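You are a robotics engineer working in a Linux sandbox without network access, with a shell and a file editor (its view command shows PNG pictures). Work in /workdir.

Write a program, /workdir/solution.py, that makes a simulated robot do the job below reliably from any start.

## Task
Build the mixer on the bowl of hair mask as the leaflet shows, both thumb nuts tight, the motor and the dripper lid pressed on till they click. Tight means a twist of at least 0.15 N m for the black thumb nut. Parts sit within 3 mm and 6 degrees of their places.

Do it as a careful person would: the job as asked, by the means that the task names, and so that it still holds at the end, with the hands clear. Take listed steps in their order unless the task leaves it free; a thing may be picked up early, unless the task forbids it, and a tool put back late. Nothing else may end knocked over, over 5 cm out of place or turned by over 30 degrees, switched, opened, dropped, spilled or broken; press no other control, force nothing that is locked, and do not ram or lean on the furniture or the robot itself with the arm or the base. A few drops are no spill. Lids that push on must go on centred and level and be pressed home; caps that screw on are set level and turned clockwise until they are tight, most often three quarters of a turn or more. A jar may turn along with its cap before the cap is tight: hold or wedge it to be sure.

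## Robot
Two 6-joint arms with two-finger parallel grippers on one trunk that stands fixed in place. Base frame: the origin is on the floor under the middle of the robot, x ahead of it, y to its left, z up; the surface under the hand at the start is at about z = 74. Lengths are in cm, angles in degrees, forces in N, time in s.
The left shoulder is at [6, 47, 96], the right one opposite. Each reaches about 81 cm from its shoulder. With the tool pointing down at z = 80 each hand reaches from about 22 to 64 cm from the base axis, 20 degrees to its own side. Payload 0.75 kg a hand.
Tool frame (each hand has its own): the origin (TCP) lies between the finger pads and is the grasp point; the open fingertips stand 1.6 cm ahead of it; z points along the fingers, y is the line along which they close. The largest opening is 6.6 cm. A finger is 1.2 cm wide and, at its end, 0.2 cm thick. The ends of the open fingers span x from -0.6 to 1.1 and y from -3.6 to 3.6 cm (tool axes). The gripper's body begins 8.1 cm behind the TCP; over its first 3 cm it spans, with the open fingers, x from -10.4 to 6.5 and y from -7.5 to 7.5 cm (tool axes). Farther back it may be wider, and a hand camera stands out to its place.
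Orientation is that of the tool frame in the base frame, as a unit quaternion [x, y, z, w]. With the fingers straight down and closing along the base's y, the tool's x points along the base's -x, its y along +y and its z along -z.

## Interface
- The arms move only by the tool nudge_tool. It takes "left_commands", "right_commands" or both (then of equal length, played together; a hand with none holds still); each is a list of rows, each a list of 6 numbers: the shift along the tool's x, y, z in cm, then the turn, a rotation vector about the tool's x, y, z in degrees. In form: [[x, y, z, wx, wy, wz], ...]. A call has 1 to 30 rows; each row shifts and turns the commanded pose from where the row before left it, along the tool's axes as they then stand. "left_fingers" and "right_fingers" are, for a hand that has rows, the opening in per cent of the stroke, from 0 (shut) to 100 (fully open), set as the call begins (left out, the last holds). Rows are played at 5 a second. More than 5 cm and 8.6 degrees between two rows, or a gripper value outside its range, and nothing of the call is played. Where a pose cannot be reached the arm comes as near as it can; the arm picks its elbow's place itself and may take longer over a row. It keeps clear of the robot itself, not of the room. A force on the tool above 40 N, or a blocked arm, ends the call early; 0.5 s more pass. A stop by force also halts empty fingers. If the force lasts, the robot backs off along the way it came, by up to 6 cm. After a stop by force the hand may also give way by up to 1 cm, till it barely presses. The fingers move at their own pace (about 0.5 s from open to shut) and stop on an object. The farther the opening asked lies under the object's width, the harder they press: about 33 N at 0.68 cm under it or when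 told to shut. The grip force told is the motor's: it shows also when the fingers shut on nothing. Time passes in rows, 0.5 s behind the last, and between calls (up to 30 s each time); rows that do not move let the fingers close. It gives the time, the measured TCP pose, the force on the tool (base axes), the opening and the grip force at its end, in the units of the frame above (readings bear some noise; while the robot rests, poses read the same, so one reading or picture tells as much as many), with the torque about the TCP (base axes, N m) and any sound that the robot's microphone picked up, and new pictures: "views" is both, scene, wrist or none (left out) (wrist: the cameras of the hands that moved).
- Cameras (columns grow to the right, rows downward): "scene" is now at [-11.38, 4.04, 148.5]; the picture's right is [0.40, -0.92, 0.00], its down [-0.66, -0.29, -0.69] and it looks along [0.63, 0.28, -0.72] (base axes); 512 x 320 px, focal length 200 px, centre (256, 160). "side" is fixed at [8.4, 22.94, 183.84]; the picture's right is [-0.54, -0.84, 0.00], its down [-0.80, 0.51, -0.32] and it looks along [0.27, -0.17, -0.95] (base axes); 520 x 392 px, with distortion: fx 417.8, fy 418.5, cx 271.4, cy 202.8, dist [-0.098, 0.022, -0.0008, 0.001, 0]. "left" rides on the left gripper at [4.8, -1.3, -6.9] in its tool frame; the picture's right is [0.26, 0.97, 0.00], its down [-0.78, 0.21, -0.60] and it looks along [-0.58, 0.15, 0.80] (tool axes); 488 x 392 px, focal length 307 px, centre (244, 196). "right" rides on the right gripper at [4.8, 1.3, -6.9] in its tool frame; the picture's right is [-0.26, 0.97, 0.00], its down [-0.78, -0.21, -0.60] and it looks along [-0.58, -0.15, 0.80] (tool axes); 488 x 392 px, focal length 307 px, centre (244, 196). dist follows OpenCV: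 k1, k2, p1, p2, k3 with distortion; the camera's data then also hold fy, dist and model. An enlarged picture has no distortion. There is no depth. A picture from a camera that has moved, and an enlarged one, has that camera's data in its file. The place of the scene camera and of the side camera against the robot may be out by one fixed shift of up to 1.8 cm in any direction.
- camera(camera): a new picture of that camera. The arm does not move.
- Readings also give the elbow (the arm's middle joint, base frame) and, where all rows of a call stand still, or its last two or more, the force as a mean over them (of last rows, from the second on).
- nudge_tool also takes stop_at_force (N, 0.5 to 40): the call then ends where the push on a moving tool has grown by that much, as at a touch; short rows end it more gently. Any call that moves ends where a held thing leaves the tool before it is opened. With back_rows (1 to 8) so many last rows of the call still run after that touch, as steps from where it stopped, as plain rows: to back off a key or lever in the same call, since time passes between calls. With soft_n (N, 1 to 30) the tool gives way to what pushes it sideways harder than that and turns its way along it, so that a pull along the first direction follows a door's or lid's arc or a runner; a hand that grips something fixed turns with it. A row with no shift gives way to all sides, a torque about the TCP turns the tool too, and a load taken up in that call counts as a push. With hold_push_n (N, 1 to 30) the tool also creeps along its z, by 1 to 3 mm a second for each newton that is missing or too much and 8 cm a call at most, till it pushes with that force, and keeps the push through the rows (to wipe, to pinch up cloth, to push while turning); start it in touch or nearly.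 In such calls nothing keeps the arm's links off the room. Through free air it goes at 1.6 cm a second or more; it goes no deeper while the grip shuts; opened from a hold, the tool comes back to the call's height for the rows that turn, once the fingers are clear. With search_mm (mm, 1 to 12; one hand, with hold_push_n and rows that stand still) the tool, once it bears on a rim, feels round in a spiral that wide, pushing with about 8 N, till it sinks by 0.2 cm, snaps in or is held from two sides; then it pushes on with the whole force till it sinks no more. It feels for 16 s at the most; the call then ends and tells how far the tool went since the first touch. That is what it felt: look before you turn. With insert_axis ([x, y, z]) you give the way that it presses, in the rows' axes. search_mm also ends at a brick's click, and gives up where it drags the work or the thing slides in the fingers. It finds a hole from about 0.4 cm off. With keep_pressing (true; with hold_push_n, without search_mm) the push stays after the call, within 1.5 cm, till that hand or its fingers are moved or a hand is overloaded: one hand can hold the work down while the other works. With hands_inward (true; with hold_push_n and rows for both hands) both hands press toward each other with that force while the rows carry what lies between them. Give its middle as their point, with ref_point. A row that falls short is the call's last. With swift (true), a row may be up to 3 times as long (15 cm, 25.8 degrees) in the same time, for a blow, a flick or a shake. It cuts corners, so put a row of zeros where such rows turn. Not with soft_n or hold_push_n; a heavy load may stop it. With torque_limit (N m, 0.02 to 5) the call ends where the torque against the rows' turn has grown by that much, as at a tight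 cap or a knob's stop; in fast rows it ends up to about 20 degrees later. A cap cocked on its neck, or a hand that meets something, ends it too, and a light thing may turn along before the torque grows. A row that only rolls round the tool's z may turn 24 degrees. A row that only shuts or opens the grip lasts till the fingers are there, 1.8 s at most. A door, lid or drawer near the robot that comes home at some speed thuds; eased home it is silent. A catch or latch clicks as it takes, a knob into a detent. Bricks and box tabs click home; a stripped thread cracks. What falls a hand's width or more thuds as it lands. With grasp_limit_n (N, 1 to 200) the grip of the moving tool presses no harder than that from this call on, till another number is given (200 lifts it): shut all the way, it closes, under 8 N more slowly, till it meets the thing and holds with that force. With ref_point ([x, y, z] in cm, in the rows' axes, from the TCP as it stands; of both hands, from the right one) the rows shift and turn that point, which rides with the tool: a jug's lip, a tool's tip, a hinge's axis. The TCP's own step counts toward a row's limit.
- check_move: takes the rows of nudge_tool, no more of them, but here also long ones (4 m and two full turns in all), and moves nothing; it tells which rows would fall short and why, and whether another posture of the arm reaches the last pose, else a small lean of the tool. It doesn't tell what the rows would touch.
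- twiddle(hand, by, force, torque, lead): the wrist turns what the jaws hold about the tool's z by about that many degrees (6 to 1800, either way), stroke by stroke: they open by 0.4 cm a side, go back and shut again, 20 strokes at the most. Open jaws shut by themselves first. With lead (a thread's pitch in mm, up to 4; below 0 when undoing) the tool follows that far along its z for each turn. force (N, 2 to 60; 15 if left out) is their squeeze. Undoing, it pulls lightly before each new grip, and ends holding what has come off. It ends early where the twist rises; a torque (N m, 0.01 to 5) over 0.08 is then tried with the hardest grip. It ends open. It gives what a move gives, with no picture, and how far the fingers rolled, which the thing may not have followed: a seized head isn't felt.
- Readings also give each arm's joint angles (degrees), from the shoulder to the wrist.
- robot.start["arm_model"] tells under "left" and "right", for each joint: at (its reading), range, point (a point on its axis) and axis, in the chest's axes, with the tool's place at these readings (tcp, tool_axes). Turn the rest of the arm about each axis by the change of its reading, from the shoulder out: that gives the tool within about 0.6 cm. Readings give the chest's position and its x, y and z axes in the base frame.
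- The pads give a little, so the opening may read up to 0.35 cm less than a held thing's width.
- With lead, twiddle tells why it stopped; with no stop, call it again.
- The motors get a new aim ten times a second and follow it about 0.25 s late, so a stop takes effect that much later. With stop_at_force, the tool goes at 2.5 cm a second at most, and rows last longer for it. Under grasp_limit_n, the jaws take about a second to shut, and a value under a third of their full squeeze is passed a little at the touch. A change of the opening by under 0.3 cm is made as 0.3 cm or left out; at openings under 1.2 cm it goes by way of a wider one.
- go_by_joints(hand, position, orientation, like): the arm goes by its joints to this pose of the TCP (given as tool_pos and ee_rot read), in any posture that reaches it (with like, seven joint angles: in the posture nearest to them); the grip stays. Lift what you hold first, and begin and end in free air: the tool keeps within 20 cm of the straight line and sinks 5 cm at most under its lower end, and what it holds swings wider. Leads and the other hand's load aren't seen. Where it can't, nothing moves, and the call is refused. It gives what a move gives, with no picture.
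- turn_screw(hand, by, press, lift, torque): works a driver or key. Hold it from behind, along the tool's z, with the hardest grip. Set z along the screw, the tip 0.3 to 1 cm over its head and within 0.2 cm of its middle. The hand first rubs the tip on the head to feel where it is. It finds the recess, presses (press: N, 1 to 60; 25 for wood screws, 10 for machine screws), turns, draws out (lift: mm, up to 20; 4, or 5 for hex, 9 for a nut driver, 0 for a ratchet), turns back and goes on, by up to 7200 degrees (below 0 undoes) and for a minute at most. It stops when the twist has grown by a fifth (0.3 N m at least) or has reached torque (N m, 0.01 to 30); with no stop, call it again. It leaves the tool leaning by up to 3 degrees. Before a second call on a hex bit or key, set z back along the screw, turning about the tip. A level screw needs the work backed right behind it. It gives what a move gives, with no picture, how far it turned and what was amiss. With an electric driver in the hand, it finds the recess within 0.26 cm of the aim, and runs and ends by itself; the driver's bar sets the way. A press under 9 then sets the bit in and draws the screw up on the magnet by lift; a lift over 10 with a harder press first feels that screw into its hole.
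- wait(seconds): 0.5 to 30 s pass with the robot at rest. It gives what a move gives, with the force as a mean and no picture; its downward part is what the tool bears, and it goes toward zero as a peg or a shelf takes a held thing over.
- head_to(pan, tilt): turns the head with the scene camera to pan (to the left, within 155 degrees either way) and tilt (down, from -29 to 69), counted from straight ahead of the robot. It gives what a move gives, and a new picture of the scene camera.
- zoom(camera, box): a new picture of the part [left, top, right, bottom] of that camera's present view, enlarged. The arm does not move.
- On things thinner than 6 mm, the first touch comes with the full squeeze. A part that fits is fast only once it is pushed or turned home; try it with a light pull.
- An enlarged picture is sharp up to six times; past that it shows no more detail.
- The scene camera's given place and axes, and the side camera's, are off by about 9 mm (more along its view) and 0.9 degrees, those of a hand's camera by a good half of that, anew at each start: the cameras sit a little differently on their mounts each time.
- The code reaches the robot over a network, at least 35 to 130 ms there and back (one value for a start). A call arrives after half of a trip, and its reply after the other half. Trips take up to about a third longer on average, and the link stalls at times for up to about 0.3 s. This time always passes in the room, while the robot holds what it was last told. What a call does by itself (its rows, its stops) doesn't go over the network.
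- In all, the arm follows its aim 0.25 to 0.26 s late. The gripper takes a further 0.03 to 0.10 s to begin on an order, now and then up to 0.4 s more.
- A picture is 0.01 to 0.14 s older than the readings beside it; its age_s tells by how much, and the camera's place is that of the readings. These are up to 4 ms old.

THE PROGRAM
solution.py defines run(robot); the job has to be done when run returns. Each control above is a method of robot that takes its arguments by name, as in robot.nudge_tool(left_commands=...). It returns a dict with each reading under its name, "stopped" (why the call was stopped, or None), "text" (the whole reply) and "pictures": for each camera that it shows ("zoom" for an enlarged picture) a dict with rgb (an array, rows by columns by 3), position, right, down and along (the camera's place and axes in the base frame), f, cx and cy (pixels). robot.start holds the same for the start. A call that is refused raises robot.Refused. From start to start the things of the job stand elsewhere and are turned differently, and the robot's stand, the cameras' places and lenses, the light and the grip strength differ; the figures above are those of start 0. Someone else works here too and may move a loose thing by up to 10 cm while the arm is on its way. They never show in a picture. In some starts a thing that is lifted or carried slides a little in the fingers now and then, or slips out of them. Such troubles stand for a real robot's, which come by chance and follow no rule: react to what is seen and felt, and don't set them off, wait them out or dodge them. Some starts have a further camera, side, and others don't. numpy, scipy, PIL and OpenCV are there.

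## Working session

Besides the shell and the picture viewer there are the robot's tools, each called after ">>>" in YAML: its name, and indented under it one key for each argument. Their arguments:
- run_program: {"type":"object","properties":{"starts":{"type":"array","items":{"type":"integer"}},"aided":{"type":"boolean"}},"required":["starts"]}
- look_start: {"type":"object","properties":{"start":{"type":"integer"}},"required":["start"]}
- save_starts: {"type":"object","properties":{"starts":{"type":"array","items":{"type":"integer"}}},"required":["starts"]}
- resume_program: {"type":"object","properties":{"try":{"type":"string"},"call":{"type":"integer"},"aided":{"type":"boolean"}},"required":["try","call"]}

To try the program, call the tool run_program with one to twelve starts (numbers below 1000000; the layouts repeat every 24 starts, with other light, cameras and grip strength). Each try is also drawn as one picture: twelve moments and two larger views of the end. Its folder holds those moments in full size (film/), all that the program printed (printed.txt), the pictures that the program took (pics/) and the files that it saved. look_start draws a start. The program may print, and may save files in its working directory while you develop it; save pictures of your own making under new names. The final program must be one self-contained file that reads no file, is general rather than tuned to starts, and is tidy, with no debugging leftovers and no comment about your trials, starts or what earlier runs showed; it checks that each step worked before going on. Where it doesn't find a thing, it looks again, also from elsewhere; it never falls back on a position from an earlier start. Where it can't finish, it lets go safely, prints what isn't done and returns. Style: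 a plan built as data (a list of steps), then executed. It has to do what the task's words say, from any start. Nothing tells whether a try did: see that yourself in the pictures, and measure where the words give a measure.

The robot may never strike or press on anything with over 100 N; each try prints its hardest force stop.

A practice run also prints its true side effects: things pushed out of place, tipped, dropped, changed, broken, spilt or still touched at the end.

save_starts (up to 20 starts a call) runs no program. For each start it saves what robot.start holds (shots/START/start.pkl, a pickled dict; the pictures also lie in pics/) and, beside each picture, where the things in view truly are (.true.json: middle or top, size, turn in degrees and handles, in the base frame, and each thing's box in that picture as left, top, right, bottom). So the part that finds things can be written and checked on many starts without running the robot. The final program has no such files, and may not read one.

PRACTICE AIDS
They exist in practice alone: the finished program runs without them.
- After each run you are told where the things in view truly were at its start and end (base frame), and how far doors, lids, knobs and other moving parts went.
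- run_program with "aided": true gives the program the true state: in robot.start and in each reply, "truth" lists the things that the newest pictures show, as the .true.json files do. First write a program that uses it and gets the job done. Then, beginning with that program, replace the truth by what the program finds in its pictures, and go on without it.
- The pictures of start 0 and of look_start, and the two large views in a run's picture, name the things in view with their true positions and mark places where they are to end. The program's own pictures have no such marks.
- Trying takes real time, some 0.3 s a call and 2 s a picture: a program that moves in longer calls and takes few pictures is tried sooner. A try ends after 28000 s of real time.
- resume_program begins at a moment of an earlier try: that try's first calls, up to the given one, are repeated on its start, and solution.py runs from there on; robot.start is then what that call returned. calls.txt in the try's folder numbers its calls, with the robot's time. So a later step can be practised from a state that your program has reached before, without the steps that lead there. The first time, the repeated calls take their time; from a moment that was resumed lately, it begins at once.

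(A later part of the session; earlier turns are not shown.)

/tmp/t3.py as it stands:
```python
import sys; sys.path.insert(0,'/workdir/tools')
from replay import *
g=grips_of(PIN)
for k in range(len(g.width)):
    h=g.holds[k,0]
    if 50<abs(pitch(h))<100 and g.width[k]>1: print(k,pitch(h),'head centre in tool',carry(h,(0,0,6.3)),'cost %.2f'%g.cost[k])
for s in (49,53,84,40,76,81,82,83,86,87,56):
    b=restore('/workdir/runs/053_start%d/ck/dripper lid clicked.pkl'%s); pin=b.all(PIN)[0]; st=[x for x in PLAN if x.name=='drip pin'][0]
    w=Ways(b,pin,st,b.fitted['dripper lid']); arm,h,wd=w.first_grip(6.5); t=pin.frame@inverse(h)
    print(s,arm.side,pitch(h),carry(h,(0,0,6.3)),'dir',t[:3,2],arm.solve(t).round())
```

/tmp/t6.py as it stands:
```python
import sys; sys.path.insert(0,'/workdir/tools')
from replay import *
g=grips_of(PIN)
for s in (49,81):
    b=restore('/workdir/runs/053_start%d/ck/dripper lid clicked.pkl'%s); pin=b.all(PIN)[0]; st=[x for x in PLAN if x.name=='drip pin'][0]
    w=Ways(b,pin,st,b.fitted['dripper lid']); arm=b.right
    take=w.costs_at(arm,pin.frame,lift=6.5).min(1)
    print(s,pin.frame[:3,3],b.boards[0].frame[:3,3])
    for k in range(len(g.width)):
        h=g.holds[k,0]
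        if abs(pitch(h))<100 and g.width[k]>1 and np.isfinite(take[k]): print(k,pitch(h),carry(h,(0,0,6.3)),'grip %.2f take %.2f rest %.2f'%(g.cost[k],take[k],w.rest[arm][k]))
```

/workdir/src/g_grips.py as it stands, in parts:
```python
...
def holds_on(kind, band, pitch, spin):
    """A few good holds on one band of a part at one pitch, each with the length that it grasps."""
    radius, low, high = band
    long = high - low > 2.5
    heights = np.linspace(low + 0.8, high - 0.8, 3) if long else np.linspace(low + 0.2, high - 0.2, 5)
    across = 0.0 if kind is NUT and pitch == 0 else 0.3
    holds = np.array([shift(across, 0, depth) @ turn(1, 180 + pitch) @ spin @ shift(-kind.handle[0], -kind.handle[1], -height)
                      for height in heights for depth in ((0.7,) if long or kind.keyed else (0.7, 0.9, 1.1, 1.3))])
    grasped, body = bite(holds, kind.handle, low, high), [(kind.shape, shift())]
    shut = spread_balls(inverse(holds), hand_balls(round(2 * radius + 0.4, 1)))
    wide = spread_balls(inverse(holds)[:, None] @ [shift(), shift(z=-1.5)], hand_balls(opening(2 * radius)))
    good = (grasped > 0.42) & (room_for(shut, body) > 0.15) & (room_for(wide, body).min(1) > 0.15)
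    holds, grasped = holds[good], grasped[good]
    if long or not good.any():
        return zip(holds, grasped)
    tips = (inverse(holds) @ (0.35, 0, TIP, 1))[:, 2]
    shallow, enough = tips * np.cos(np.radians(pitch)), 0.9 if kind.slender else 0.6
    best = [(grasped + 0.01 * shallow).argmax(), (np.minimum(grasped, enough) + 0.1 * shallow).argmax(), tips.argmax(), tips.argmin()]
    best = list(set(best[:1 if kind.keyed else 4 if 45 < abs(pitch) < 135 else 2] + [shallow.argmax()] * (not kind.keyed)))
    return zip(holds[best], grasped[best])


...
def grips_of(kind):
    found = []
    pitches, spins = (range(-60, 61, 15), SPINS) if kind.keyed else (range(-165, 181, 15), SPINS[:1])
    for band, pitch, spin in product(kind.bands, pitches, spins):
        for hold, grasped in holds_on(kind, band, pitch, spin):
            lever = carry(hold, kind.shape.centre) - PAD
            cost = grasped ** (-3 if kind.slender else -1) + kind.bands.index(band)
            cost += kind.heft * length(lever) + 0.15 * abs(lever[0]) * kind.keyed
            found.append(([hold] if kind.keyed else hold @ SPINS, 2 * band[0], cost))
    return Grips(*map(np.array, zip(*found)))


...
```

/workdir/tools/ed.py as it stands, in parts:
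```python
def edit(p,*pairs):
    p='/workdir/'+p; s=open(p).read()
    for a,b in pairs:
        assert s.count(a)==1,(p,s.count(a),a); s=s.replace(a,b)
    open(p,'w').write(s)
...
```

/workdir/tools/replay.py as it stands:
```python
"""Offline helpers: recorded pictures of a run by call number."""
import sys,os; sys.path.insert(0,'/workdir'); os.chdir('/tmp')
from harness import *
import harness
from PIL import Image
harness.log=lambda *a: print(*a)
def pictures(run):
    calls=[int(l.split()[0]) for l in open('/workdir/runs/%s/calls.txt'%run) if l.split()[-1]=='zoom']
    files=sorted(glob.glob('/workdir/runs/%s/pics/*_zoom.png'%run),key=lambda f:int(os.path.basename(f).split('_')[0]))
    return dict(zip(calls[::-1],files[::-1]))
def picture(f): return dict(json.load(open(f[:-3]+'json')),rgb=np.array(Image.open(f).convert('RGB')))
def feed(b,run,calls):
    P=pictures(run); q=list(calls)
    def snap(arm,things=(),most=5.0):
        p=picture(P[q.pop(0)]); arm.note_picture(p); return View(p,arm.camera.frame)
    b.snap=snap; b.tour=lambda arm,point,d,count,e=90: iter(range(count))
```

```bash
cd /workdir && python3 - <<'E'
import sys; sys.path.insert(0,'/workdir/tools')
from ed import edit
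edit('src/g_grips.py',("grasped ** (-3 if kind.slender else -1)","grasped ** (-5 if kind.slender else -1)"))
E
python3 tools/build.py; python3 /tmp/t3.py | tail -11; cat tools/build.py; cat src/h_takestock.py
```

```text
49 right -75 [-0.23  0.    0.84] dir [-0.    0.97 -0.26] [14. 57. 76. 84. 71. 50.]
53 right -75 [-0.23  0.    1.44] dir [-0.    0.97 -0.26] [15. 60. 70. 88. 70. 54.]
84 right -75 [-0.23  0.    0.84] dir [ 0.25  0.93 -0.26] [ 7. 56. 78. 89. 66. 51.]
40 right 45 [0.69 0.   1.49] dir [-0.18  0.68 -0.71] [  22.   58.   52.   44.   72. -101.]
76 right -75 [-0.23  0.    1.44] dir [ 0.18  0.95 -0.26] [ 9. 61. 67. 88. 66. 52.]
81 right 0 [0.3  0.   1.45] dir [-0.  0. -1.] [33. 53. 50. -7. 77. 58.]
82 right -60 [0.07 0.   1.43] dir [-0.    0.87 -0.5 ] [12. 60. 58. 67. 68. 69.]
83 right -45 [-0.09  0.    1.29] dir [-0.33  0.63 -0.71] [ 6. 57. 54. 41. 89. 64.]
86 right -30 [0.02 0.   1.38] dir [ 0.36 -0.35 -0.87] [ 40.  52.  57. -27.  72. -84.]
87 right -30 [0.02 0.   1.38] dir [ 0.13  0.48 -0.87] [ 22.  53.  57.  26.  54. 113.]
56 right -30 [0.02 0.   1.38] dir [ 0.16  0.47 -0.87] [ 28.  53.  55.  24.  51. 121.]
import glob,sys
def source(upto='z'):
    return ''.join(open(f).read() for f in sorted(glob.glob('/workdir/src/*.py')) if f.split('/')[-1][0]<=upto).rstrip()+'\n'
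if __name__=='__main__':
    open('/workdir/core.py','w').write(source())
# ---------------------------------------------------------------- finding the things

LIKELY = {HOLDER_BOARD: 0.15, PEG_BOARD: 0.15, LEAFLET: 0.15, BOWL: 0.2, ORANGE: 0.25, BLUE: 0.25, PIN: 0.25, BEATER: 0.27}
RIVALS = ((HOLDER_BOARD,), (PEG_BOARD,), (LEAFLET,), (BOWL, LID, COVER, MOTOR, DRIPPER), (ORANGE, BLUE, CAP, NUT, BUSH, PIN), (BEATER,))
LEAFLET_PLACES = list(product((72, 88), (0, 16, 32)))
GAPS = (6.6, 5.0, 3.6, 6.6, 4.3, 5.8, 6.6, 3.0)


def ground(bench, thing, frame, camera):
    """Takes a sighting into the belief: the thing rests on a board or on the table, and flat if it is clear of all edges."""
    kind, eye = thing.kind, camera.frame[:3, 3]

    def lowered(frame, level):
        ray = carry(frame, kind.shape.centre) - eye
        return shift(*ray * (level - carry(frame, kind.shape.hull)[:, 2].min()) / ray[2]) @ frame

    raised = lowered(frame, BOARD_Z)
    inside = bench.over_board(carry(raised, np.vstack([kind.shape.centre, kind.shape.hull])))
    level = BOARD_Z if kind not in STEADY and inside[0] > 0 and (inside.min() > 0 or abs(wrap(tilt_of(frame), 90)) < 8) else TABLE_Z
    if kind in STEADY or (inside.min() > 0.7 or inside.max() < -0.9) and abs(wrap(tilt_of(frame), 180)) < 12:
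        frame = nudged(frame, np.r_[0, 0, 0, turn_between(frame[:3, 2], UP * frame[2, 2])], carry(frame, kind.shape.centre))
        height, lean = (0.04, 0.25) if kind.keyed else (0.25, 3.0)
    else:
        height, lean = 0.4, 3.0 if kind.keyed else 9.0
    spin = 50 if kind is BOWL else 4 if kind.keyed else 30 if tilt_of(frame) < 12 else 9
    thing.put(lowered(frame, level), camera, (0.4, 0.4, height), (lean, lean, spin))


def home_of(bench, thing):
    """Where a thing was last seen, or else the board that its like lie on."""
    return thing.centre if thing.centre[2] > 50 else bench.boards[thing.kind in (BEATER, BUSH, LID)].centre


def look_for(bench, camera, view, things, found):
    """Shares sightings out among missing things, the likeliest first. The rest are kept as leads."""
    def worth(thing, seen):
        centre = carry(seen.frame, thing.kind.shape.centre)
        astray = length((centre - home_of(bench, thing))[:2]) * (thing.kind not in STEADY)
        doubted = sum(length(centre[:2] - place) < 3 for place in thing.false_places)
        return seen.score - (0.25 if camera is bench.head else 0.04) * np.clip((astray - 22) / 20, 0, 1) - 0.0001 * astray - 0.08 * doubted

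    offers = [(worth(thing, seen), thing, seen) for thing in things for seen in found if seen.kind is thing.kind]
    for score, thing, seen in sorted(offers, key=lambda offer: -offer[0]):
        if thing.missing and is_free(thing.kind, seen.frame, bench.screens(thing)):
            if score > LIKELY.get(thing.kind, 0.3):
                state = bench.belief.state()
                ground(bench, thing, seen.frame, camera)
                if not is_free(thing.kind, thing.frame, [twin.body for twin in bench.all(thing.kind) if twin is not thing and not twin.missing]):
                    bench.belief.go_back(state)
            elif score > (0.17 if camera is bench.head else 0.22):
                thing.leads.append((score, carry(seen.frame, thing.kind.shape.centre)))


def review(bench, camera, view):
    """Checks the loose parts that a picture should show, and then looks for all that is missing."""
    view.frame = camera.frame
    for thing in bench.things:
        if thing.parent is None and not thing.missing and thing.kind not in STEADY:
            view.screens = []
            whole = view.outline(*thing.body)[3].sum()
            view.screens = bench.screens(thing)
            if view.holds(view.project(carry(thing.frame, thing.kind.shape.hull))).all() and view.outline(*thing.body)[3].sum() > 0.75 * whole:
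                thing.missing = True
                found = sightings(view, thing.kind, [thing.centre], 2.0, [thing.frame], 3)
                look_for(bench, camera, view, [thing], found)
                thing.missing &= all(seen.score < 0.16 for seen in found)
    spacing = 16 if camera is bench.head else 6
    places = [(x, y) for x in range(23 + spacing // 2, 73, spacing) for y in range(-46 + spacing // 2, 82, spacing)]
    for kinds in RIVALS:
        view.screens, missing, found = bench.screens(None), [thing for thing in bench.all(*kinds) if thing.missing], []
        for kind in dict.fromkeys(thing.kind for thing in missing):
            held = [seen for seen in sightings(view, PIN, [], 0, [bench.boards[0].frame @ PIN_IN_HOLDER] * (kind is PIN)) if seen.score > 0.35]
            found += held or sightings(view, kind, LEAFLET_PLACES if kind is LEAFLET else places, 0.6 * spacing)
        look_for(bench, camera, view, missing, found)


def search(bench, thing):
    """Looks for a missing thing with the hands' cameras: where it seems to be, else ever farther from its home."""
    home, followed = home_of(bench, thing), []
    points = [home] + sorted(map(np.array, product((32, 46, 60), range(-34, 72, 15), (BOARD_Z,))), key=lambda point: length(home - point))
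    while thing.missing and points:
        for score, lead in sorted(thing.leads, key=lambda lead: -lead[0]):
            if score > 0.17 + 0.02 * len(followed) and all(length(lead - other) > 3 for other in followed):
                followed.append(lead)
                points.insert(0, lead)
                break
        point = points.pop(0)
        arm = bench.left if point[1] > 5 else bench.right
        if not arm.load:
            bench.park(arm.mate)
            for _ in bench.tour(arm, point, 21, 1):
                review(bench, arm.camera, bench.snap(arm))
    thing.leads = []
    if thing.missing:
        raise Mishap(f"the {thing.kind.name} is not to be found")


def overlook(bench):
    for arm in bench.arms:
        bench.park(arm)
    return bench.overview()


def follow_bowl(bench, view):
    """Finds the bowl with what is built on it in a picture of the whole bench. Tells whether it has been moved."""
    mark = bench.fitted.get("cover") or bench.fitted.get("lid")
    if mark is None:
        return False
    before, best, outcome = mark.frame, 0.0, None
    for far, angle, least in ((4, 25, 0.3), (6, 75, 0.36)):
        with bench.belief.trial():
            bench.bowl.loosen((far, far, 0.02), (0.05, 0.05, angle))
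            score = bench.measure(bench.head, view, mark, least) or 0
            if score > best + 0.05:
                moved = length(difference(mark.frame, before) * (1, 1, 0, 0, 0, 0.15)) > 1.5
                best, outcome = score, bench.belief.state() if moved else None
        if best > 0.5:
            break
    if outcome:
        bench.belief.go_back(outcome)
        bench.bowl.loosen((0.4, 0.4, 0.01), (0.01, 0.01, 2))
    return bool(outcome)


def calibrate(bench, arm, targets):
    """Looks at large things from postures far apart, and so learns the errors of the arm and its camera."""
    looks, before = [], bench.belief.cov.copy()
    for gap, thing in zip(GAPS, [thing for thing in targets if not thing.missing] * len(GAPS)):
        options = bench.vantages(arm, thing.centre, 15 + 1.2 * thing.kind.shape.radius)
        if len(options):
            apart = [np.linalg.norm((options - joints) * (1, 1, 1, 1, 1, 0.5), axis=1) for joints, *_ in looks]
            bench.travel(arm, options[np.min(apart, 0).argmax() if looks else 0], gap)
            view = bench.snap(arm)
            looks.append((arm.joints, arm.gap, view))

    def take_in(first, least):
        """Goes through the looks from one of them on. Gives how well they agree with each other."""
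        agreement = 0.0
        for arm.joints, arm.gap, view in looks[first:] + looks[:first]:
            bench.measure_fingers(arm, view)
            view.frame, view.screens = arm.camera.frame, [arm.body]
            shown = {thing: view.outline(*thing.body)[3].sum() for thing in bench.all(BOWL, LID, COVER, MOTOR, *BOARDS)}
            for thing in sorted(shown, key=shown.get, reverse=True):
                if shown[thing] > least:
                    agreement += max((bench.measure(arm.camera, view, thing) or 0) - 0.3, 0) * shown[thing]
        return agreement

    def tried(first):
        with bench.belief.trial():
            return take_in(first, 130)

    first = max(range(len(looks)), key=tried, default=0)
    take_in(first, 130)
    bench.belief.cov = before
    take_in(first, 60)
    arm.note(arm.reply)
    bench.park(arm)


def survey(bench, step):
    review(bench, bench.head, overlook(bench))
    for thing in bench.all(*STEADY):
        if thing.missing:
            search(bench, thing)
    calibrate(bench, bench.right, bench.all(COVER, MOTOR))
    calibrate(bench, bench.left, bench.all(BOWL, LID))
    for thing in bench.things:
        if thing.missing:
            search(bench, thing)


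def afloat(bench, thing):
    """How far a loose part seems to hang over what it should rest on, or to be sunk in it."""
    corners = carry(thing.frame, thing.kind.shape.hull)
    inside, bottom = bench.over_board(corners), corners[:, 2].min()
    return abs(bottom - np.clip(bottom, BOARD_Z if inside.min() > 0.3 else TABLE_Z, BOARD_Z if inside.max() > -0.3 else TABLE_Z))


def identify(bench, arm, thing):
    """Looks closely at a loose part from two sides, to be sure of how it lies."""
    looks, guesses = [], []
    for _ in bench.tour(arm, thing.centre, 15 + thing.kind.shape.radius, 2):
        if not looks:
            review(bench, arm.camera, bench.snap(arm))
        if thing.missing:
            raise Lost(thing)
        view = bench.snap(arm, [thing], 2.5)
        view.screens = bench.screens(thing)
        looks.append((arm.joints, view))
        for seen in sightings(view, thing.kind, [thing.centre], 1.2, [thing.frame], 2):
            if len(guesses) < 3 + 2 * len(looks) and all(length(other[:3, 2] - seen.frame[:3, 2]) > 0.15 for _, other in guesses):
                guesses.append((arm.joints, seen.frame))

    def adopt(guess):
        """Takes a guess into the belief. Gives the length of the edges that bear it out."""
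        arm.joints, frame = guess
        ground(bench, thing, frame, arm.camera)
        evidence = 0.0
        for arm.joints, view in looks:
            score = bench.measure(arm.camera, view, thing, 0.27)
            evidence += max((score or 0) - 0.22, 0) * np.sqrt(view.outline(*thing.body)[3].sum())
        return evidence * np.exp(-2.5 * afloat(bench, thing) ** 2)

    def tried(guess):
        with bench.belief.trial():
            return adopt(guess) * (1.1 if tilt_of(thing.frame) < 35 else 1)

    if not guesses or adopt(max(guesses, key=tried)) < 0.8:
        raise Lost(thing)
```

```bash
cd /workdir && python3 - <<'E'
import sys; sys.path.insert(0,'/workdir/tools')
from ed import edit
edit('src/g_grips.py',("0.9 if kind.slender else 0.6","0.83 if kind.slender else 0.6"))
E
python3 tools/build.py; python3 /tmp/t3.py | tail -11; cat src/b_solids.py src/d_view.py src/h_spot.py
```

```text
49 right -75 [-0.23  0.    1.04] dir [-0.    0.97 -0.26] [14. 57. 77. 84. 71. 50.]
53 right -75 [-0.23  0.    1.44] dir [-0.    0.97 -0.26] [15. 60. 70. 88. 70. 54.]
84 right -75 [-0.23  0.    1.04] dir [ 0.25  0.93 -0.26] [ 7. 56. 79. 89. 66. 51.]
40 right 45 [0.69 0.   1.49] dir [-0.18  0.68 -0.71] [  22.   58.   52.   44.   72. -101.]
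76 right -75 [-0.23  0.    1.44] dir [ 0.18  0.95 -0.26] [ 9. 61. 67. 88. 66. 52.]
81 right -30 [0.02 0.   1.38] dir [-0.14  0.48 -0.87] [23. 51. 61. 25. 69. 80.]
82 right -60 [-0.18  0.    1.17] dir [-0.    0.87 -0.5 ] [12. 60. 58. 67. 68. 70.]
83 right -45 [-0.09  0.    1.49] dir [-0.33  0.63 -0.71] [ 6. 57. 54. 41. 89. 64.]
86 right -30 [0.02 0.   1.38] dir [ 0.36 -0.35 -0.87] [ 40.  52.  57. -27.  72. -84.]
87 right -30 [0.02 0.   1.38] dir [ 0.13  0.48 -0.87] [ 22.  53.  57.  26.  54. 113.]
56 right -30 [0.02 0.   1.38] dir [ 0.16  0.47 -0.87] [ 28.  53.  55.  24.  51. 121.]
# ---------------------------------------------------------------- solids


def strokes(starts, ends, spacing):
    """Points and directions along straight edges."""
    span = np.linalg.norm(ends - starts, axis=1)
    counts = np.maximum(np.round(span / spacing).astype(int), 1)
    index = np.repeat(np.arange(len(starts)), counts)
    share = (np.arange(len(index)) - np.repeat(np.cumsum(counts) - counts, counts) + 0.5) / counts[index]
    return starts[index] + share[:, None] * (ends - starts)[index], unit(ends - starts)[index], index


class Lathe:
    """A turned solid. The profile runs anticlockwise through (radius, height, weight of that edge)."""

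    def __init__(self, profile, colour, frame=None, outline=1.0):
        profile = np.array(profile, float)
        self.corners, self.weights = profile[:, :2], profile[:, 2]
        self.steps = np.roll(self.corners, -1, 0) - self.corners
        self.walls = (self.corners[:, 0] + np.roll(self.corners[:, 0], -1)) > 1e-6
        self.colour, self.outline = colour, outline
        self.frame = np.eye(4) if frame is None else frame
        self.back = inverse(self.frame)
        self.hull = carry(self.frame, [(*xy, z) for r, z in self.corners for xy in ring(r, 16)])

    def edges(self, eye, spacing):
        eye = carry(self.back, eye)
        found = []
        for (radius, z), weight in zip(self.corners, self.weights):
            if weight > 0:
                xy = ring(1.0, max(int(2 * np.pi * radius / spacing), 12), 7.0)
                flat = np.zeros(len(xy))
                found.append((np.c_[radius * xy, flat + z], np.c_[-xy[:, 1], xy[:, 0], flat], flat + weight))
        sides = (self.steps[:, 1] > 0.5 * spacing) & self.walls & (self.outline > 0)
        start, step = self.corners[sides], self.steps[sides]
        cosine = (start[:, 0] + step[:, 0] / step[:, 1] * (eye[2] - start[:, 1])) / max(length(eye[:2]), 1e-6)
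        seen = np.abs(cosine) < 0.97
        if seen.any():
            start, end = np.tile(start[seen], (2, 1)), np.tile((start + step)[seen], (2, 1))
            angle = np.arctan2(eye[1], eye[0]) + np.r_[np.arccos(cosine[seen]), -np.arccos(cosine[seen])]
            way = np.c_[np.cos(angle), np.sin(angle)]
            points, along, _ = strokes(np.c_[way * start[:, :1], start[:, 1]], np.c_[way * end[:, :1], end[:, 1]], spacing)
            found.append((points, along, np.full(len(points), self.outline)))
        return [(carry(self.frame, p), d @ self.frame[:3, :3].T, w) for p, d, w in found]

    def hit(self, eye, rays):
        """How far along each ray the solid begins."""
        eye, rays = carry(self.back, eye), rays @ self.frame[:3, :3]
        (r, z), (dr, dz) = self.corners[self.walls].T, self.steps[self.walls].T
        flat = np.abs(dz) < 1e-6
        rise = np.where(np.abs(rays[:, 2:]) < 1e-9, 1e-9, rays[:, 2:])
        a0, b0, c0 = (rays[:, :2] ** 2).sum(1)[:, None], (rays[:, :2] @ eye[:2])[:, None], eye[:2] @ eye[:2]
        t = (z[flat] - eye[2]) / rise
        share = (np.sqrt(np.maximum(a0 * t * t + 2 * b0 * t + c0, 0)) - r[flat]) / dr[flat]
        nearest = np.where((share >= 0) & (share <= 1) & (t > 0), t, np.inf).min(1, initial=np.inf)
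        r, z, slope, dz = r[~flat], z[~flat], dr[~flat] / dz[~flat], dz[~flat]
        m, k = r + slope * (eye[2] - z), slope * rise
        a, b, c = a0 - k * k + 1e-12, b0 - m * k, c0 - m * m
        square = b * b - a * c
        root = np.sqrt(np.maximum(square, 0))
        for t in ((-b - root) / a, (-b + root) / a):
            share = (eye[2] + t * rise - z) / dz
            good = (square > 0) & (share >= 0) & (share <= 1) & (t > 0)
            nearest = np.minimum(nearest, np.where(good, t, np.inf).min(1, initial=np.inf))
        return nearest

    def distance(self, points):
        points = carry(self.back, points)
        r = np.hypot(points[:, :1], points[:, 1:2]) - self.corners[self.walls, 0]
        z = points[:, 2:] - self.corners[self.walls, 1]
        dr, dz = self.steps[self.walls].T
        share = np.clip((r * dr + z * dz) / (dr * dr + dz * dz), 0, 1)
        gap = np.sqrt(((r - share * dr) ** 2 + (z - share * dz) ** 2).min(1))
        crossings = ((z >= 0) != (z >= dz)) & (r < z * dr / np.where(dz == 0, 1, dz))
        return np.where(crossings.sum(1) % 2 == 1, -gap, gap)


class Block:
    """A convex solid round the given corners."""

    def __init__(self, corners, colour, weight=1.0):
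        self.hull, self.colour = np.array(corners, float), colour
        hull = ConvexHull(self.hull)
        self.planes = hull.equations[np.unique(hull.equations.round(4), axis=0, return_index=True)[1]]
        ends = [(np.delete(face, k), i, j) for i, face in enumerate(hull.simplices)
                for k, j in enumerate(hull.neighbors[i]) if i < j and hull.equations[i, :3] @ hull.equations[j, :3] < 0.999]
        self.ends = self.hull[np.array([e[0] for e in ends])]
        self.faces = hull.equations[np.array([e[1:] for e in ends])]
        self.weight = weight

    def edges(self, eye, spacing):
        facing = (self.faces @ np.r_[eye, 1] > 0).sum(1)
        if self.weight == 0 or not facing.any():
            return []
        points, along, index = strokes(self.ends[facing > 0, 0], self.ends[facing > 0, 1], spacing)
        sharp = 1 - (self.faces[:, 0, :3] * self.faces[:, 1, :3]).sum(1)
        return [(points, along, self.weight * np.where(facing == 1, 1, np.minimum(sharp, 1))[facing > 0][index])]

    def hit(self, eye, rays):
        height, closing = self.planes @ np.r_[eye, 1], rays @ self.planes[:, :3].T
        t = -height / np.where(np.abs(closing) < 1e-9, 1e-9, closing)
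        enter, leave = np.where(closing < 0, t, 0).max(1), np.where(closing >= 0, t, np.inf).min(1)
        return np.where((enter > 0) & (enter < leave), enter, np.inf)

    def distance(self, points):
        return (points @ self.planes[:, :3].T + self.planes[:, 3]).max(1)


class Trace:
    """Edges without a body: a closed line of corners on a face that looks up (1) or down (-1)."""

    colour = None

    def __init__(self, outline, z, weight=1.0, facing=1):
        self.hull, self.weight, self.facing = np.c_[outline, np.full(len(outline), z)], weight, facing

    def edges(self, eye, spacing):
        if (eye[2] - self.hull[0, 2]) * self.facing < 0:
            return []
        starts, ends = self.hull, np.roll(self.hull, -1, 0)
        points, along, _ = strokes(starts, ends, spacing)
        stride = max(int(len(points) * spacing / np.linalg.norm(ends - starts, axis=1).sum()), 1)
        stride -= 1 - stride % 2
        return [(points[::stride], along[::stride], np.full(len(points[::stride]), self.weight))]


class Bore(Trace):
    """A round hole in a level face; rims are (radius, depth, weight), from the face down."""

    def __init__(self, x, y, z, rims):
        super().__init__(ring(rims[0][0], 8) + (x, y), z)
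        self.middle, self.rims = np.array([x, y, z]), rims

    def edges(self, eye, spacing):
        eye, found = eye - self.middle, []
        for k, (radius, depth, weight) in enumerate(self.rims if eye[2] > 0 else ()):
            xy = ring(1.0, max(int(2 * np.pi * radius / spacing), 12), 7.0)
            points = np.c_[radius * xy, np.full(len(xy), -depth)]
            keep = np.ones(len(xy), bool)
            for wide, level, _ in self.rims[:k]:
                keep &= np.linalg.norm(points[:, :2] + (eye - points)[:, :2] * (depth - level) / (eye[2] + depth), axis=1) < wide
            points = points + (eye - points) * depth / (eye[2] + depth) + self.middle
            found.append((points[keep], np.c_[-xy[:, 1], xy[:, 0], 0 * xy[:, 0]][keep], np.full(keep.sum(), weight)))
        return found


def circle(x, y, z, radius, weight=1.0):
    return Trace(ring(radius, 72) + (x, y), z, weight)


def prism(outline, low, high, colour, weight=1.0):
    return Block([(*xy, z) for xy in outline for z in (low, high)], colour, weight)


def box(x, y, z, colour=None, weight=1.0):
    return Block([(a, b, c) for a in x for b in y for c in z], colour, weight)


def rod(start, end, radius, colour, outline=1.0):
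    way = np.subtract(end, start)
    frame = make_frame(rotation_of(turn_between(UP, way)), start)
    return Lathe([(0, 0, 0), (radius, 0, 0), (radius, length(way), 0), (0, length(way), 0)], colour, frame, outline)


class Shape:
    """Solids and traces that make up one rigid thing. Glass solids hide nothing."""

    def __init__(self, *pieces):
        self.pieces = pieces
        self.solids = [p for p in pieces if not isinstance(p, Trace)]
        self.opaque = [p for p in self.solids if p.colour != "glass"]
        self.hull = np.vstack([p.hull for p in pieces])
        self.centre = (self.hull.min(0) + self.hull.max(0)) / 2
        self.half = np.ptp(self.hull, axis=0) / 2
        self.radius = float(np.linalg.norm(self.hull - self.centre, axis=1).max())

    def edges(self, eye, spacing):
        found = [e for piece in self.pieces for e in piece.edges(eye, spacing)]
        return [np.concatenate(column) for column in zip(*found)]

    def hit(self, eye, rays):
        return np.array([solid.hit(eye, rays) for solid in self.opaque])

    def distance(self, points):
        return np.min([solid.distance(points) for solid in self.solids], axis=0)


def depth_along(bodies, eye, rays):
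    """How far each ray runs before it meets one of the (shape, frame) bodies."""
    depth = np.full(len(rays), np.inf)
    for shape, frame in bodies:
        centre = carry(frame, shape.centre) - eye
        near = centre @ centre - np.maximum(rays @ centre, 0) ** 2 < shape.radius ** 2
        if near.any():
            found = shape.hit(carry(inverse(frame), eye), rays[near] @ frame[:3, :3]).min(0, initial=np.inf)
            depth[near] = np.minimum(depth[near], found)
    return depth


# ---------------------------------------------------------------- pictures and edge fitting

# the ranges of red against green, blue against green and brightness, as logarithms and against the white table
TINTS = {"wood": ((0.17, 0.27), (-0.55, -0.32), (-0.45, 0.2)), "steel": ((0.01, 0.17), (-0.3, -0.02), (-0.55, -0.18)),
         "blue": ((-0.7, -0.2), (0.3, 0.8), (-2.5, -0.6)), "mask": ((0.03, 0.09), (-0.45, -0.3), (-0.1, 0.25)),
         "grey": ((-0.05, 0.02), (0.02, 0.11), (-0.75, -0.38)), "green": ((-0.4, -0.17), (-0.3, -0.1), (-1.0, -0.1)),
         "red": ((0.7, 1.4), (-0.45, 0.05), (-0.7, 0.15)), "white": ((-0.03, 0.0), (0.0, 0.05), (0.05, 0.4)),
         "yellow": ((0.15, 0.4), (-2.2, -0.8), (-1.0, 0.2)), "cream": ((0.01, 0.06), (-0.16, -0.07), (-0.1, 0.4)),
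         "orange": ((0.45, 0.9), (-1.3, -0.3), (-0.8, 0.3)), "black": ((-0.05, 0.08), (-0.12, 0.1), (-4.0, -0.8))}
TINT_SLACK = (0.04, 0.06, 0.14)
SCATTER = 1.3 * (np.arange(500)[:, None] * (0.7549, 0.5698) % 1) - 0.15


def gather(maps, layers, places, weights, span):
    """The weighted sum of the maps' values at the places, for every shift of up to span."""
    votes = np.zeros((2 * span + 1, 2 * span + 1), np.float32)
    for layer, (x, y), weight in zip(layers, np.round(places).astype(int) - span, np.float32(weights)):
        patch = maps[layer, max(y, 0):y + 2 * span + 1, max(x, 0):x + 2 * span + 1]
        votes[max(-y, 0):, max(-x, 0):][:patch.shape[0], :patch.shape[1]] += weight * patch
    return votes


class View:
    """One picture, the frame of its camera and the bodies that may stand in its way."""

    def __init__(self, picture, frame):
        self.rgb = np.asarray(picture["rgb"])
        self.f, self.centre = float(picture["f"]), np.array([picture["cx"], picture["cy"]], float) - 0.5
        self.size = np.array(self.rgb.shape[1::-1])
        self.frame, self.screens = frame, []
        self.forget()

    @property
    def eye(self):
        return self.frame[:3, 3]

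    def forget(self):
        self.tensors, self.maps = {}, {}

    def project(self, points):
        local = (np.asarray(points, float) - self.eye) @ self.frame[:3, :3]
        return local[..., :2] / np.maximum(local[..., 2:], 0.1) * self.f + self.centre

    def rays(self, pixels):
        flat = (np.atleast_2d(pixels) - self.centre) / self.f
        return unit(np.c_[flat, np.ones(len(flat))]) @ self.frame[:3, :3].T

    def on_level(self, pixel, z):
        ray = self.rays(pixel)[0]
        return self.eye + ray * (z - self.eye[2]) / min(ray[2], -0.05)

    def holds(self, pixels, margin=3):
        return ((pixels > margin) & (pixels < self.size - 1 - margin)).all(-1)

    def scale(self, point):
        """Pixels to the centimetre at a point."""
        return self.f / max((point - self.eye) @ self.frame[:3, 2], 1.0)

    def tensor(self, blur):
        """Products of the colour gradients, in units of the picture's grain."""
        if blur not in self.tensors:
            image = cv2.GaussianBlur(np.sqrt(self.rgb.astype(np.float32) + 8), (0, 0), blur)
            grey = image.mean(2, keepdims=True)
            image = 1.6 * image - 0.6 * grey
            gx, gy = cv2.Sobel(image, cv2.CV_32F, 1, 0), cv2.Sobel(image, cv2.CV_32F, 0, 1)
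            tensor = np.dstack([cv2.transform(p, np.ones((1, 3))) for p in (gx * gx, gx * gy, gy * gy)])
            grain = max(float(np.percentile((tensor[::3, ::3, 0] + tensor[::3, ::3, 2]), 40)), 0.02 / blur ** 2)
            self.tensors[blur] = tensor / grain
        return self.tensors[blur]

    def outline(self, shape, frame, count=400):
        """The shape's edges that the camera sees: points, pixels, normals in the picture, weights."""
        spacing = max(shape.radius * 16 / count, 2.0 / self.scale(carry(frame, shape.centre)))
        points, along, weights = shape.edges(carry(inverse(frame), self.eye), spacing)
        points, along = carry(frame, points), along @ frame[:3, :3].T
        pixels = self.project(points)
        keep = self.holds(pixels)
        points, along, weights, pixels = points[keep], along[keep], weights[keep], pixels[keep]
        if len(points):
            tangent = self.project(points + 0.01 * along) - pixels
            weights = weights * np.minimum(np.linalg.norm(tangent, axis=1) / (0.007 * self.scale(points.mean(0))), 1)
            normals = unit(tangent)[:, ::-1] * (1, -1)
            far = np.linalg.norm(points - self.eye, axis=1)
            aside = [self.rays(pixels + side * 0.012 * self.f / far[:, None] * normals) for side in (1, -1)]
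            own = depth_along([(shape, frame)], self.eye, np.vstack(aside)).reshape(2, -1).max(0)
            keep = (own > far - 0.06) & (depth_along(self.screens, self.eye, self.rays(pixels)) > far - 0.1)
            return points[keep], pixels[keep], normals[keep], weights[keep]
        return points, pixels, pixels, weights

    def ridges(self, pixels, normals, reach, blur):
        """Edge strength (0 to 1) and place of the edges met along each normal."""
        offsets = np.arange(-np.ceil(reach / blur) - 1, np.ceil(reach / blur) + 2) * blur
        spots = (pixels[:, None] + offsets[:, None] * normals[:, None]).astype(np.float32)
        xx, xy, yy = np.moveaxis(cv2.remap(self.tensor(blur), spots, None, cv2.INTER_LINEAR), 2, 0)
        nx, ny = normals[:, :1], normals[:, 1:]
        across = np.maximum(xx * nx * nx + 2 * xy * nx * ny + yy * ny * ny, 0)
        slope = np.sqrt(across)
        before, here, after = slope[:, :-2], slope[:, 1:-1], slope[:, 2:]
        strength = (across / (across + 30) * (across / (xx + yy + 1e-6)) ** 6)[:, 1:-1]
        fine = np.clip(0.5 * (before - after) / np.minimum(before - 2 * here + after, -1e-6), -0.5, 0.5)
        return np.where((here > before) & (here >= after), strength, 0), offsets[1:-1] + fine * blur

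    def edge_maps(self, stride):
        """For each of eight directions, how near each place of a coarse grid is to an edge of that direction."""
        if stride not in self.maps:
            xx, xy, yy = np.moveaxis(self.tensor(1.0 if stride < 3 else 2.0), 2, 0)
            maps = []
            for angle in np.radians(np.arange(8) * 22.5):
                c, s = np.float32([np.cos(angle), np.sin(angle)])
                across = np.maximum(xx * (c * c) + xy * (2 * c * s) + yy * (s * s), 0)
                share = np.square(across / (xx + yy + 1e-6))
                strength = cv2.GaussianBlur(across / (across + 60) * share * share, (0, 0), 0.6 * stride)
                maps.append(strength[::stride, ::stride])
            maps = np.array(maps)
            self.maps[stride] = maps - 0.5 * maps.mean(0)
        return self.maps[stride]

    def edge_votes(self, shape, frame, span, stride):
        """For each shift on the coarse grid, how well the shape's edges fit the picture: those along it and those across."""
        _, pixels, normals, weights = self.outline(shape, frame, 110)
        bins = np.round(np.degrees(np.arctan2(normals[:, 1], normals[:, 0])) / 22.5).astype(int) % 8
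        along = np.abs(normals @ np.linalg.eigh((normals.T * weights) @ normals)[1][:, 1]) > 0.8
        return np.array([gather(self.edge_maps(stride), bins[some], pixels[some] / stride, weights[some] / (weights[some].sum() + 2), span)
                         for some in (along, ~along)])

    def slide(self, shape, frame, radius, stride):
        """Slides the shape's outline over the picture, by up to radius pixels. Gives the best match and its frame."""
        span = int(radius / stride) + 1
        votes = self.edge_votes(shape, frame, span, stride).mean(0)
        centre = carry(frame, shape.centre)
        ray = self.rays(self.project(centre) + stride * (np.array(cheapest(-votes))[::-1] - span))[0]
        return float(votes.max()), nudged(frame, np.r_[0, 0, 0, turn_between(centre - self.eye, ray)], self.eye) if votes.any() else frame

    def tint_maps(self, stride):
        """For each of the tints, how well each place of a coarse grid matches it. The table and the boards tell the light."""
        if ("tints", stride) not in self.maps:
            image = cv2.blur(self.rgb, (stride + 1, stride + 1))[::stride, ::stride]
            red, green, blue = np.moveaxis(np.log(image.astype(np.float32) + 6), 2, 0)
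            skip = red.shape[1] // 60
            rays = self.rays(stride * skip * np.argwhere(np.isfinite(red[::skip, ::skip]))[:, ::-1])
            far = (TABLE_Z - self.eye[2]) / np.minimum(rays[:, 2], -0.05)
            benched = (np.abs(self.eye + far[:, None] * rays - (50, 15, 0))[:, :2] < (28, 65)).all(1)
            hues = np.c_[(red - green)[::skip, ::skip].ravel(), (blue - green)[::skip, ::skip].ravel()][benched]
            casts = np.array(list(product(np.arange(-0.1, 0.22, 0.01), np.arange(-0.28, 0.1, 0.01))), np.float32)
            tree = cKDTree(np.vstack([hues, hues - (0.205, -0.39), casts.mean(0)]))
            cast = casts[tree.query_ball_point(casts, 0.03, return_length=True).argmax()]
            shrink = min(1.3 * np.median(far) / self.f, 0.5)
            rough = cv2.medianBlur(cv2.resize(self.rgb[..., 0], None, fx=shrink, fy=shrink, interpolation=cv2.INTER_AREA), 25)
            light = np.log(cv2.resize(rough, red.shape[::-1]).astype(np.float32) + 6)
            tint = red - green - cast[0], blue - green - cast[1], red - light
            self.maps["tints", stride] = np.array([
                np.exp(-0.5 * sum(((t - np.clip(t, *span)) / slack) ** 2 for t, span, slack in zip(tint, spans, TINT_SLACK)))
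                for spans in TINTS.values()])
        return self.maps["tints", stride]

    def tint_votes(self, shape, frame, span, stride):
        """How well the shape's colours fit the picture, and end where it ends, for each shift on the coarse grid."""
        corners = self.project(carry(frame, shape.hull))
        pixels = corners.min(0) + np.ptp(corners, axis=0) * SCATTER
        pixels = pixels[self.holds(pixels)]
        if not len(pixels):
            return np.zeros((2 * span + 1, 2 * span + 1), np.float32)
        rays = self.rays(pixels)
        depths = shape.hit(carry(inverse(frame), self.eye), rays @ frame[:3, :3])
        open_view = depth_along(self.screens, self.eye, rays) > np.minimum(depths.min(0), length(carry(frame, shape.centre) - self.eye))
        on = np.isfinite(depths.min(0))
        tints = np.array([list(TINTS).index(solid.colour) for solid in shape.opaque])[depths.argmin(0)]
        tints[~on] = np.bincount(tints[on], minlength=1).argmax()
        used = np.where(on, np.cumsum(on), np.cumsum(~on)) <= 65
        weights = open_view * np.where(on, 1 / (1 + (on & used & open_view).sum()), -0.5 / (1 + (~on & used).sum()))
        return gather(self.tint_maps(stride), tints[used], pixels[used] / stride, weights[used], span)

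    def slopes(self, points, pixels, normals, pivot):
        """Pixels that each edge point moves along its normal for a shift (cm) and turn (degrees)."""
        depth = (points - self.eye) @ self.frame[:3, 2]
        local = np.c_[normals, -(normals * (pixels - self.centre)).sum(1) / self.f] * (self.f / depth)[:, None]
        push = local @ self.frame[:3, :3].T
        return np.c_[push, np.radians(cross(points - pivot, push))]


@dataclass
class Fit:
    frame: np.ndarray
    score: float = 0.0
    seen: float = 0.0
    worst: float = 0.0   # the score of the edges of the direction that fits least
    spread: np.ndarray = field(default_factory=lambda: np.eye(6) * 100)


def firmness(position, angle, axes=np.eye(3)):
    """Information matrix of a guess that is good to so many cm and degrees along the given axes."""
    both = np.kron(np.eye(2), axes)
    return both @ np.diag(1 / np.r_[np.broadcast_to(position, 3), np.broadcast_to(angle, 3)] ** 2) @ both.T


def fit_edges(views, shape, frame, firm, reaches=(8, 4, 2), guess=None, pivot=None, count=400):
    """Moves the shape until its edges lie on the pictures' edges, held to the guess by firm."""
    guess = frame if guess is None else guess
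    local = shape.centre if pivot is None else pivot
    for reach in reaches:
        centre, rows = carry(frame, local), []
        for view in views:
            points, pixels, normals, weights = view.outline(shape, frame, count)
            if len(points):
                rows.append((view.slopes(points, pixels, normals, centre), weights, normals,
                             *view.ridges(pixels, normals, reach, 2.0 if reach > 9 else 1.0)))
        if not rows:
            return Fit(frame)
        slopes, weights, normals, strength, place = (np.concatenate(column) for column in zip(*rows))
        step, away = np.zeros(6), difference(frame, guess, local)
        share = weights * min(1.0, 80 / weights.sum())
        for width in np.geomspace(0.6 * reach, max(0.25 * reach, 0.6), 5):
            pull = strength * np.exp(-0.5 * ((place - (slopes @ step)[:, None]) / width) ** 2)
            total = pull.sum(1)
            trust = share * total / (total + 0.15) / max(0.5 * width, 0.5) ** 2
            information = slopes.T @ (slopes * trust[:, None]) + firm
            aim = (pull * place).sum(1) / (total + 1e-9)
            step = np.linalg.solve(information, slopes.T @ (trust * aim) - firm @ away)
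        frame = nudged(frame, step, centre)
    match = (strength * np.exp(-0.5 * ((place - (slopes @ step)[:, None]) / 0.9) ** 2)).max(1)
    facing = weights * (ring(1.0, 12)[:6] @ normals.T) ** 4
    worst = (facing @ match / (facing.sum(1) + 2)).min()
    return Fit(frame, float(match @ weights / weights.sum()), float(weights.sum()), float(worst), np.linalg.inv(information))


# ---------------------------------------------------------------- making out parts in a picture


@dataclass
class Sighting:
    kind: Kind
    frame: np.ndarray
    score: float


@cache
def resting_frames(kind):
    """For each tilt at which a part may lie, its frames at all turns, with its middle over the origin."""
    shape, found = kind.shape, []
    for tilt in kind.rests:
        upright = tilt % 180 == 0
        whole = kind.period if upright else 360
        count = max(int(whole / np.clip(40 / max(shape.half[:2 if upright else 3]), 5, 30)), 1)
        frame = turn(1, tilt) @ turn(2, 0 if upright else kind.period / 2)
        frame = shift(*-carry(frame, shape.centre)[:2], -carry(frame, shape.hull)[:, 2].min()) @ frame
        found.append(turn(2, (np.arange(count) / count - 0.5) * whole) @ frame)
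    return found


def rating(edges, tints):
    return (edges + 0.15) * np.sqrt(np.clip(tints, 0, 0.6))


def hunches(view, kind, rests, place, radius):
    """Rough matches of a part that lies in one of some ways within a radius of a place on the bench."""
    shape, scale = kind.shape, view.scale(place)
    stride = 2 if shape.radius * scale < 70 else 4 if shape.radius * scale < 180 else 8
    span, frames = int(radius * scale / stride) + 1, shift(*place) @ rests
    if not view.holds(view.project(place), -stride * span / 2) or view.tint_votes(shape, frames[0], span, stride).max() < 0.16:
        return
    blend = np.mean if kind is BEATER else np.min
    votes = np.array([rating(blend(view.edge_votes(shape, frame, span, stride), 0), view.tint_votes(shape, frame, span, stride))
                      for frame in frames])
    for _ in range(4):
        k, row, column = cheapest(-votes)
        centre = carry(frames[k], shape.centre)
        moved = view.on_level(view.project(centre) + stride * (np.array([column, row]) - span), centre[2])
        yield Sighting(kind, shift(*moved - centre) @ frames[k], float(votes.max()))
        if kind in BOARDS:
            votes[np.abs(wrap(np.arange(len(votes)) - k, len(votes))) < 3] = 0
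        else:
            apart = int(0.6 * shape.half[0] * scale / stride) + 2
            votes[:, max(row - apart, 0):row + apart, max(column - apart, 0):column + apart] = 0


def sharpened(view, kind, frame):
    """Fits a rough match closely, and rates it by its edges and its colours. Most parts stand upright."""
    shape = kind.shape
    size = shape.radius * view.scale(carry(frame, shape.centre))
    firm = firmness((1.0, 1.0, 1.0), (0.5, 0.5, 10) if kind in STEADY else 12)
    fit = fit_edges([view], shape, frame, firm, (26, 18, 12, 8, 4, 2) if size > 100 else (8, 6, 4, 2) if size > 40 else (4, 3, 2))
    edges = (fit.worst + fit.score * fit.seen / (fit.seen + 10)) / 2 + 0.06 * (tilt_of(fit.frame) < 35)
    tints = view.tint_votes(shape, fit.frame, 0, 2)[0, 0]
    return Sighting(kind, fit.frame, float(rating(edges, tints)))


def is_free(kind, frame, bodies):
    """Whether a part can be at a frame without lying within another part."""
    parts = [body for body in bodies if PLANK not in body[0].solids or kind in BOARDS]
    for shape, other in parts:
        if shape is kind.shape and length(carry(frame - other, shape.centre)[:2]) < 1.6 and frame[:3, 2] @ other[:3, 2] > 0.85:
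            return False
    return np.mean(room_for(spread_balls(frame, filling_of(kind) * (1, 1, 1, 0))[:, None], parts) < 0.3) < 0.35


def clutter_in(view):
    """Folded clothes beside the work: large patches that are much less red than the table, as low blocks."""
    red, green, _ = np.moveaxis(np.log(view.rgb.astype(np.float32) + 6), 2, 0)
    columns, rows = np.clip(view.project(list(product(range(70, 86, 2), range(-50, -10, 2), (TABLE_Z,)))), 0, view.size - 1).astype(int).T
    count, patches = cv2.connectedComponents(np.uint8(red - green < np.median((red - green)[rows, columns]) - 0.28))
    blocks = []
    for patch in range(1, count):
        pixels = np.argwhere(patches == patch)[:, ::-1]
        if len(pixels) > 150:
            outline = np.array([view.on_level(pixel, TABLE_Z + 2)[:2] for pixel in cv2.convexHull(pixels)[:, 0]])
            if np.ptp(outline, axis=0).min() > 16 and outline[:, 1].min() > 45:
                blocks.append((Shape(prism(outline, TABLE_Z, TABLE_Z + 3.5, None)), shift()))
    return blocks


def sightings(view, kind, places, radius, guesses=(), count=10):
    """Frames at which the picture may show a part, near the places or at the guesses, the likeliest first."""
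    screens, view.screens, frames = view.screens, [], list(guesses)
    level = TABLE_Z if kind in STEADY else BOARD_Z
    for rests in resting_frames(kind):
        chosen = []
        rough = [hunch for place in places for hunch in hunches(view, kind, rests, np.r_[place[:2], level], radius)]
        for hunch in sorted(rough, key=lambda hunch: -hunch.score):
            apart = [difference(hunch.frame, other, kind.shape.centre) * (1, 1, 1, 0, 0, 0.02 * kind.shape.radius * kind.keyed)
                     for other in chosen[:count]]
            if len(chosen) < count and all(length(way) > 0.3 * kind.shape.radius for way in apart) and is_free(kind, hunch.frame, screens):
                chosen.append(hunch.frame)
        frames += chosen
    view.screens = screens
    found = [sharpened(view, kind, frame) for frame in frames]
    return sorted((seen for seen in found if is_free(kind, seen.frame, screens)), key=lambda seen: -seen.score)
```

```bash
cd /workdir && sed -i 's/for s in (49,81)/for s in (53,76)/' /tmp/t6.py && python3 /tmp/t6.py | grep -v inf; grep -n "PICK.*drip pin" -A14 runs/053_start53/log.txt | grep -v "m fingers" | cut -c1-170 | head -70
```

```text
53 [ 55.68 -12.7   74.8 ] [44.09 -6.41 74.02]
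21 -75 [-0.23  0.    1.04] grip 2.37 take 2.26 rest 18.07
22 -75 [-0.23  0.    1.44] grip 5.39 take 1.62 rest 12.25
54 75 [0.83 0.   1.04] grip 2.37 take 1.56 rest 38.48
55 75 [0.83 0.   1.44] grip 3.82 take 1.34 rest 30.44
59 90 [0.85 0.   0.7 ] grip 1.77 take 4.62 rest 26.68
76 [ 61.85 -18.09  74.8 ] [ 50.5  -12.86  74.  ]
21 -75 [-0.23  0.    1.04] grip 2.37 take 2.32 rest 16.18
22 -75 [-0.23  0.    1.44] grip 5.39 take 1.66 rest 10.50
54 75 [0.83 0.   1.04] grip 2.37 take 1.49 rest 36.33
55 75 [0.83 0.   1.44] grip 3.82 take 1.29 rest 28.45
59 90 [0.85 0.   0.7 ] grip 1.77 take 3.23 rest 25.84
1986:1060 PICK right drip pin pitch -75 w 1.5 at [ 55.06 -12.24  78.61]
1987-1060  travel right [12. 59. 69. 82. 76. 55.] short -0.1
1988-1063   m r drip pin score 0.73 seen 75 step [ -0.02   0.1   -0.14   0.31   0.38 -11.94] chi 4 true [-0.44  0.27 -0.09] tilt 0.3/0
1989-1066   settle [-0.02 -0.02 -0.08 -0.12  0.4  -0.04]
1990-1068   moved red drip pin [55.5, -12.5, 78.7] -90.0 -> [55.9, -12.1, 78.7] -74.0
1991-1068   fingers right 0 -> 0.0 24.0
1992-1069   fingers right 2.5 -> 2.51 0.1
1993-1070 MISHAP drip pin: the fingers did not get the drip pin
1994-1071 STEP drip pin
1995-1071  travel right [ -5. -15. 100.   0.  85.  61.] short -0.4
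1996-1072  travel left [31. 16. 86.  6. 89. -3.] short -0.5
1997-1074   m l dripper lid score 0.71 seen 280 step [ 0.01  0.02  0.04 -0.11 -0.3   0.31] chi 1 true [-0.7   0.11  0.01] tilt 0.2/0
1998-1074   m l bowl score 0.39 seen 42 step [ 0.04  0.09  0.2  -0.   -0.02 -0.16] chi 2 true [-0.71  0.31  0.03] tilt 0.2/0
1999-1074   m FAIL l lid score 0.30 seen 83 step [-0.    0.04 -0.   -0.12  0.03  0.18] chi 1 true [-0.7   0.1   0.01] tilt 0.2/0
2000-1074   m l cover score 0.46 seen 103 step [-0.   -0.   -0.05  0.27 -0.07  0.26] chi 3 true [-0.78  0.06 -0.07] tilt 0.2/0
--
2012:1080 PICK right drip pin pitch -75 w 1.5 at [ 55.41 -11.97  78.5 ]
2013-1080  travel right [ 20.  44. 105. 129.  54.  26.] short -0.2
2014-1082   m r drip pin score 0.81 seen 75 step [ 0.01  0.1  -0.12  0.15 -0.13  2.54] chi 3 true [-0.49  0.16 -0.2 ] tilt 0.2/0
2015-1085   settle [-0.01 -0.05 -0.07 -0.17  0.14  0.06]
2016-1087   fingers right 0 -> 1.32 33.5
2017-1089   m r drip pin score 0.69 seen 86 step [0.03 0.19 0.05 0.87 0.3  0.24] chi 2 true [-0.43  0.17 -0.19] tilt 0.5/1
2018-1089  travel right [ 62.  58.  38.  58.  20. 120.] short -0.2
2019-1090 FIT right drip pin pitch -74
2020-1091   settle [-0.04 -0.06 -0.3  -0.35  0.05  0.34]
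2021-1092   m r drip pin score 0.63 seen 85 step [ 0.   -0.   -0.01 -0.29 -0.05  0.01] chi 0 true [-0.67  0.07 -0.27] tilt 0.8/1
2022-1093   m r dripper lid score 0.73 seen 101 step [ 0.06 -0.11 -0.24 -0.11  0.03 -0.02] chi 1 true [-0.77  0.05 -0.04] tilt 0.1/0
2023-1094   settle [-0.03  0.02 -0.05 -0.3   0.04  0.07]
2024-1095   sink to 5.40 at 5.27 aside [0. 0.] off [-0.06 -0.08 -0.   -0.43  0.16  0.04] F [0.2, -0.1, 4.0] gap 1.32
2025-1096   sink to 4.82 at 4.84 aside [0. 0.] off [-0.06 -0.14 -0.   -0.41  0.1  -0.01] F [0.4, -0.3, 3.7] gap 1.32
2026-1097   sink to 4.37 at 4.80 aside [0. 0.] off [ 0.09  0.03  0.    0.26 -0.26 -0.05] F [-1.5, -2.5, 4.6] gap 1.32
```

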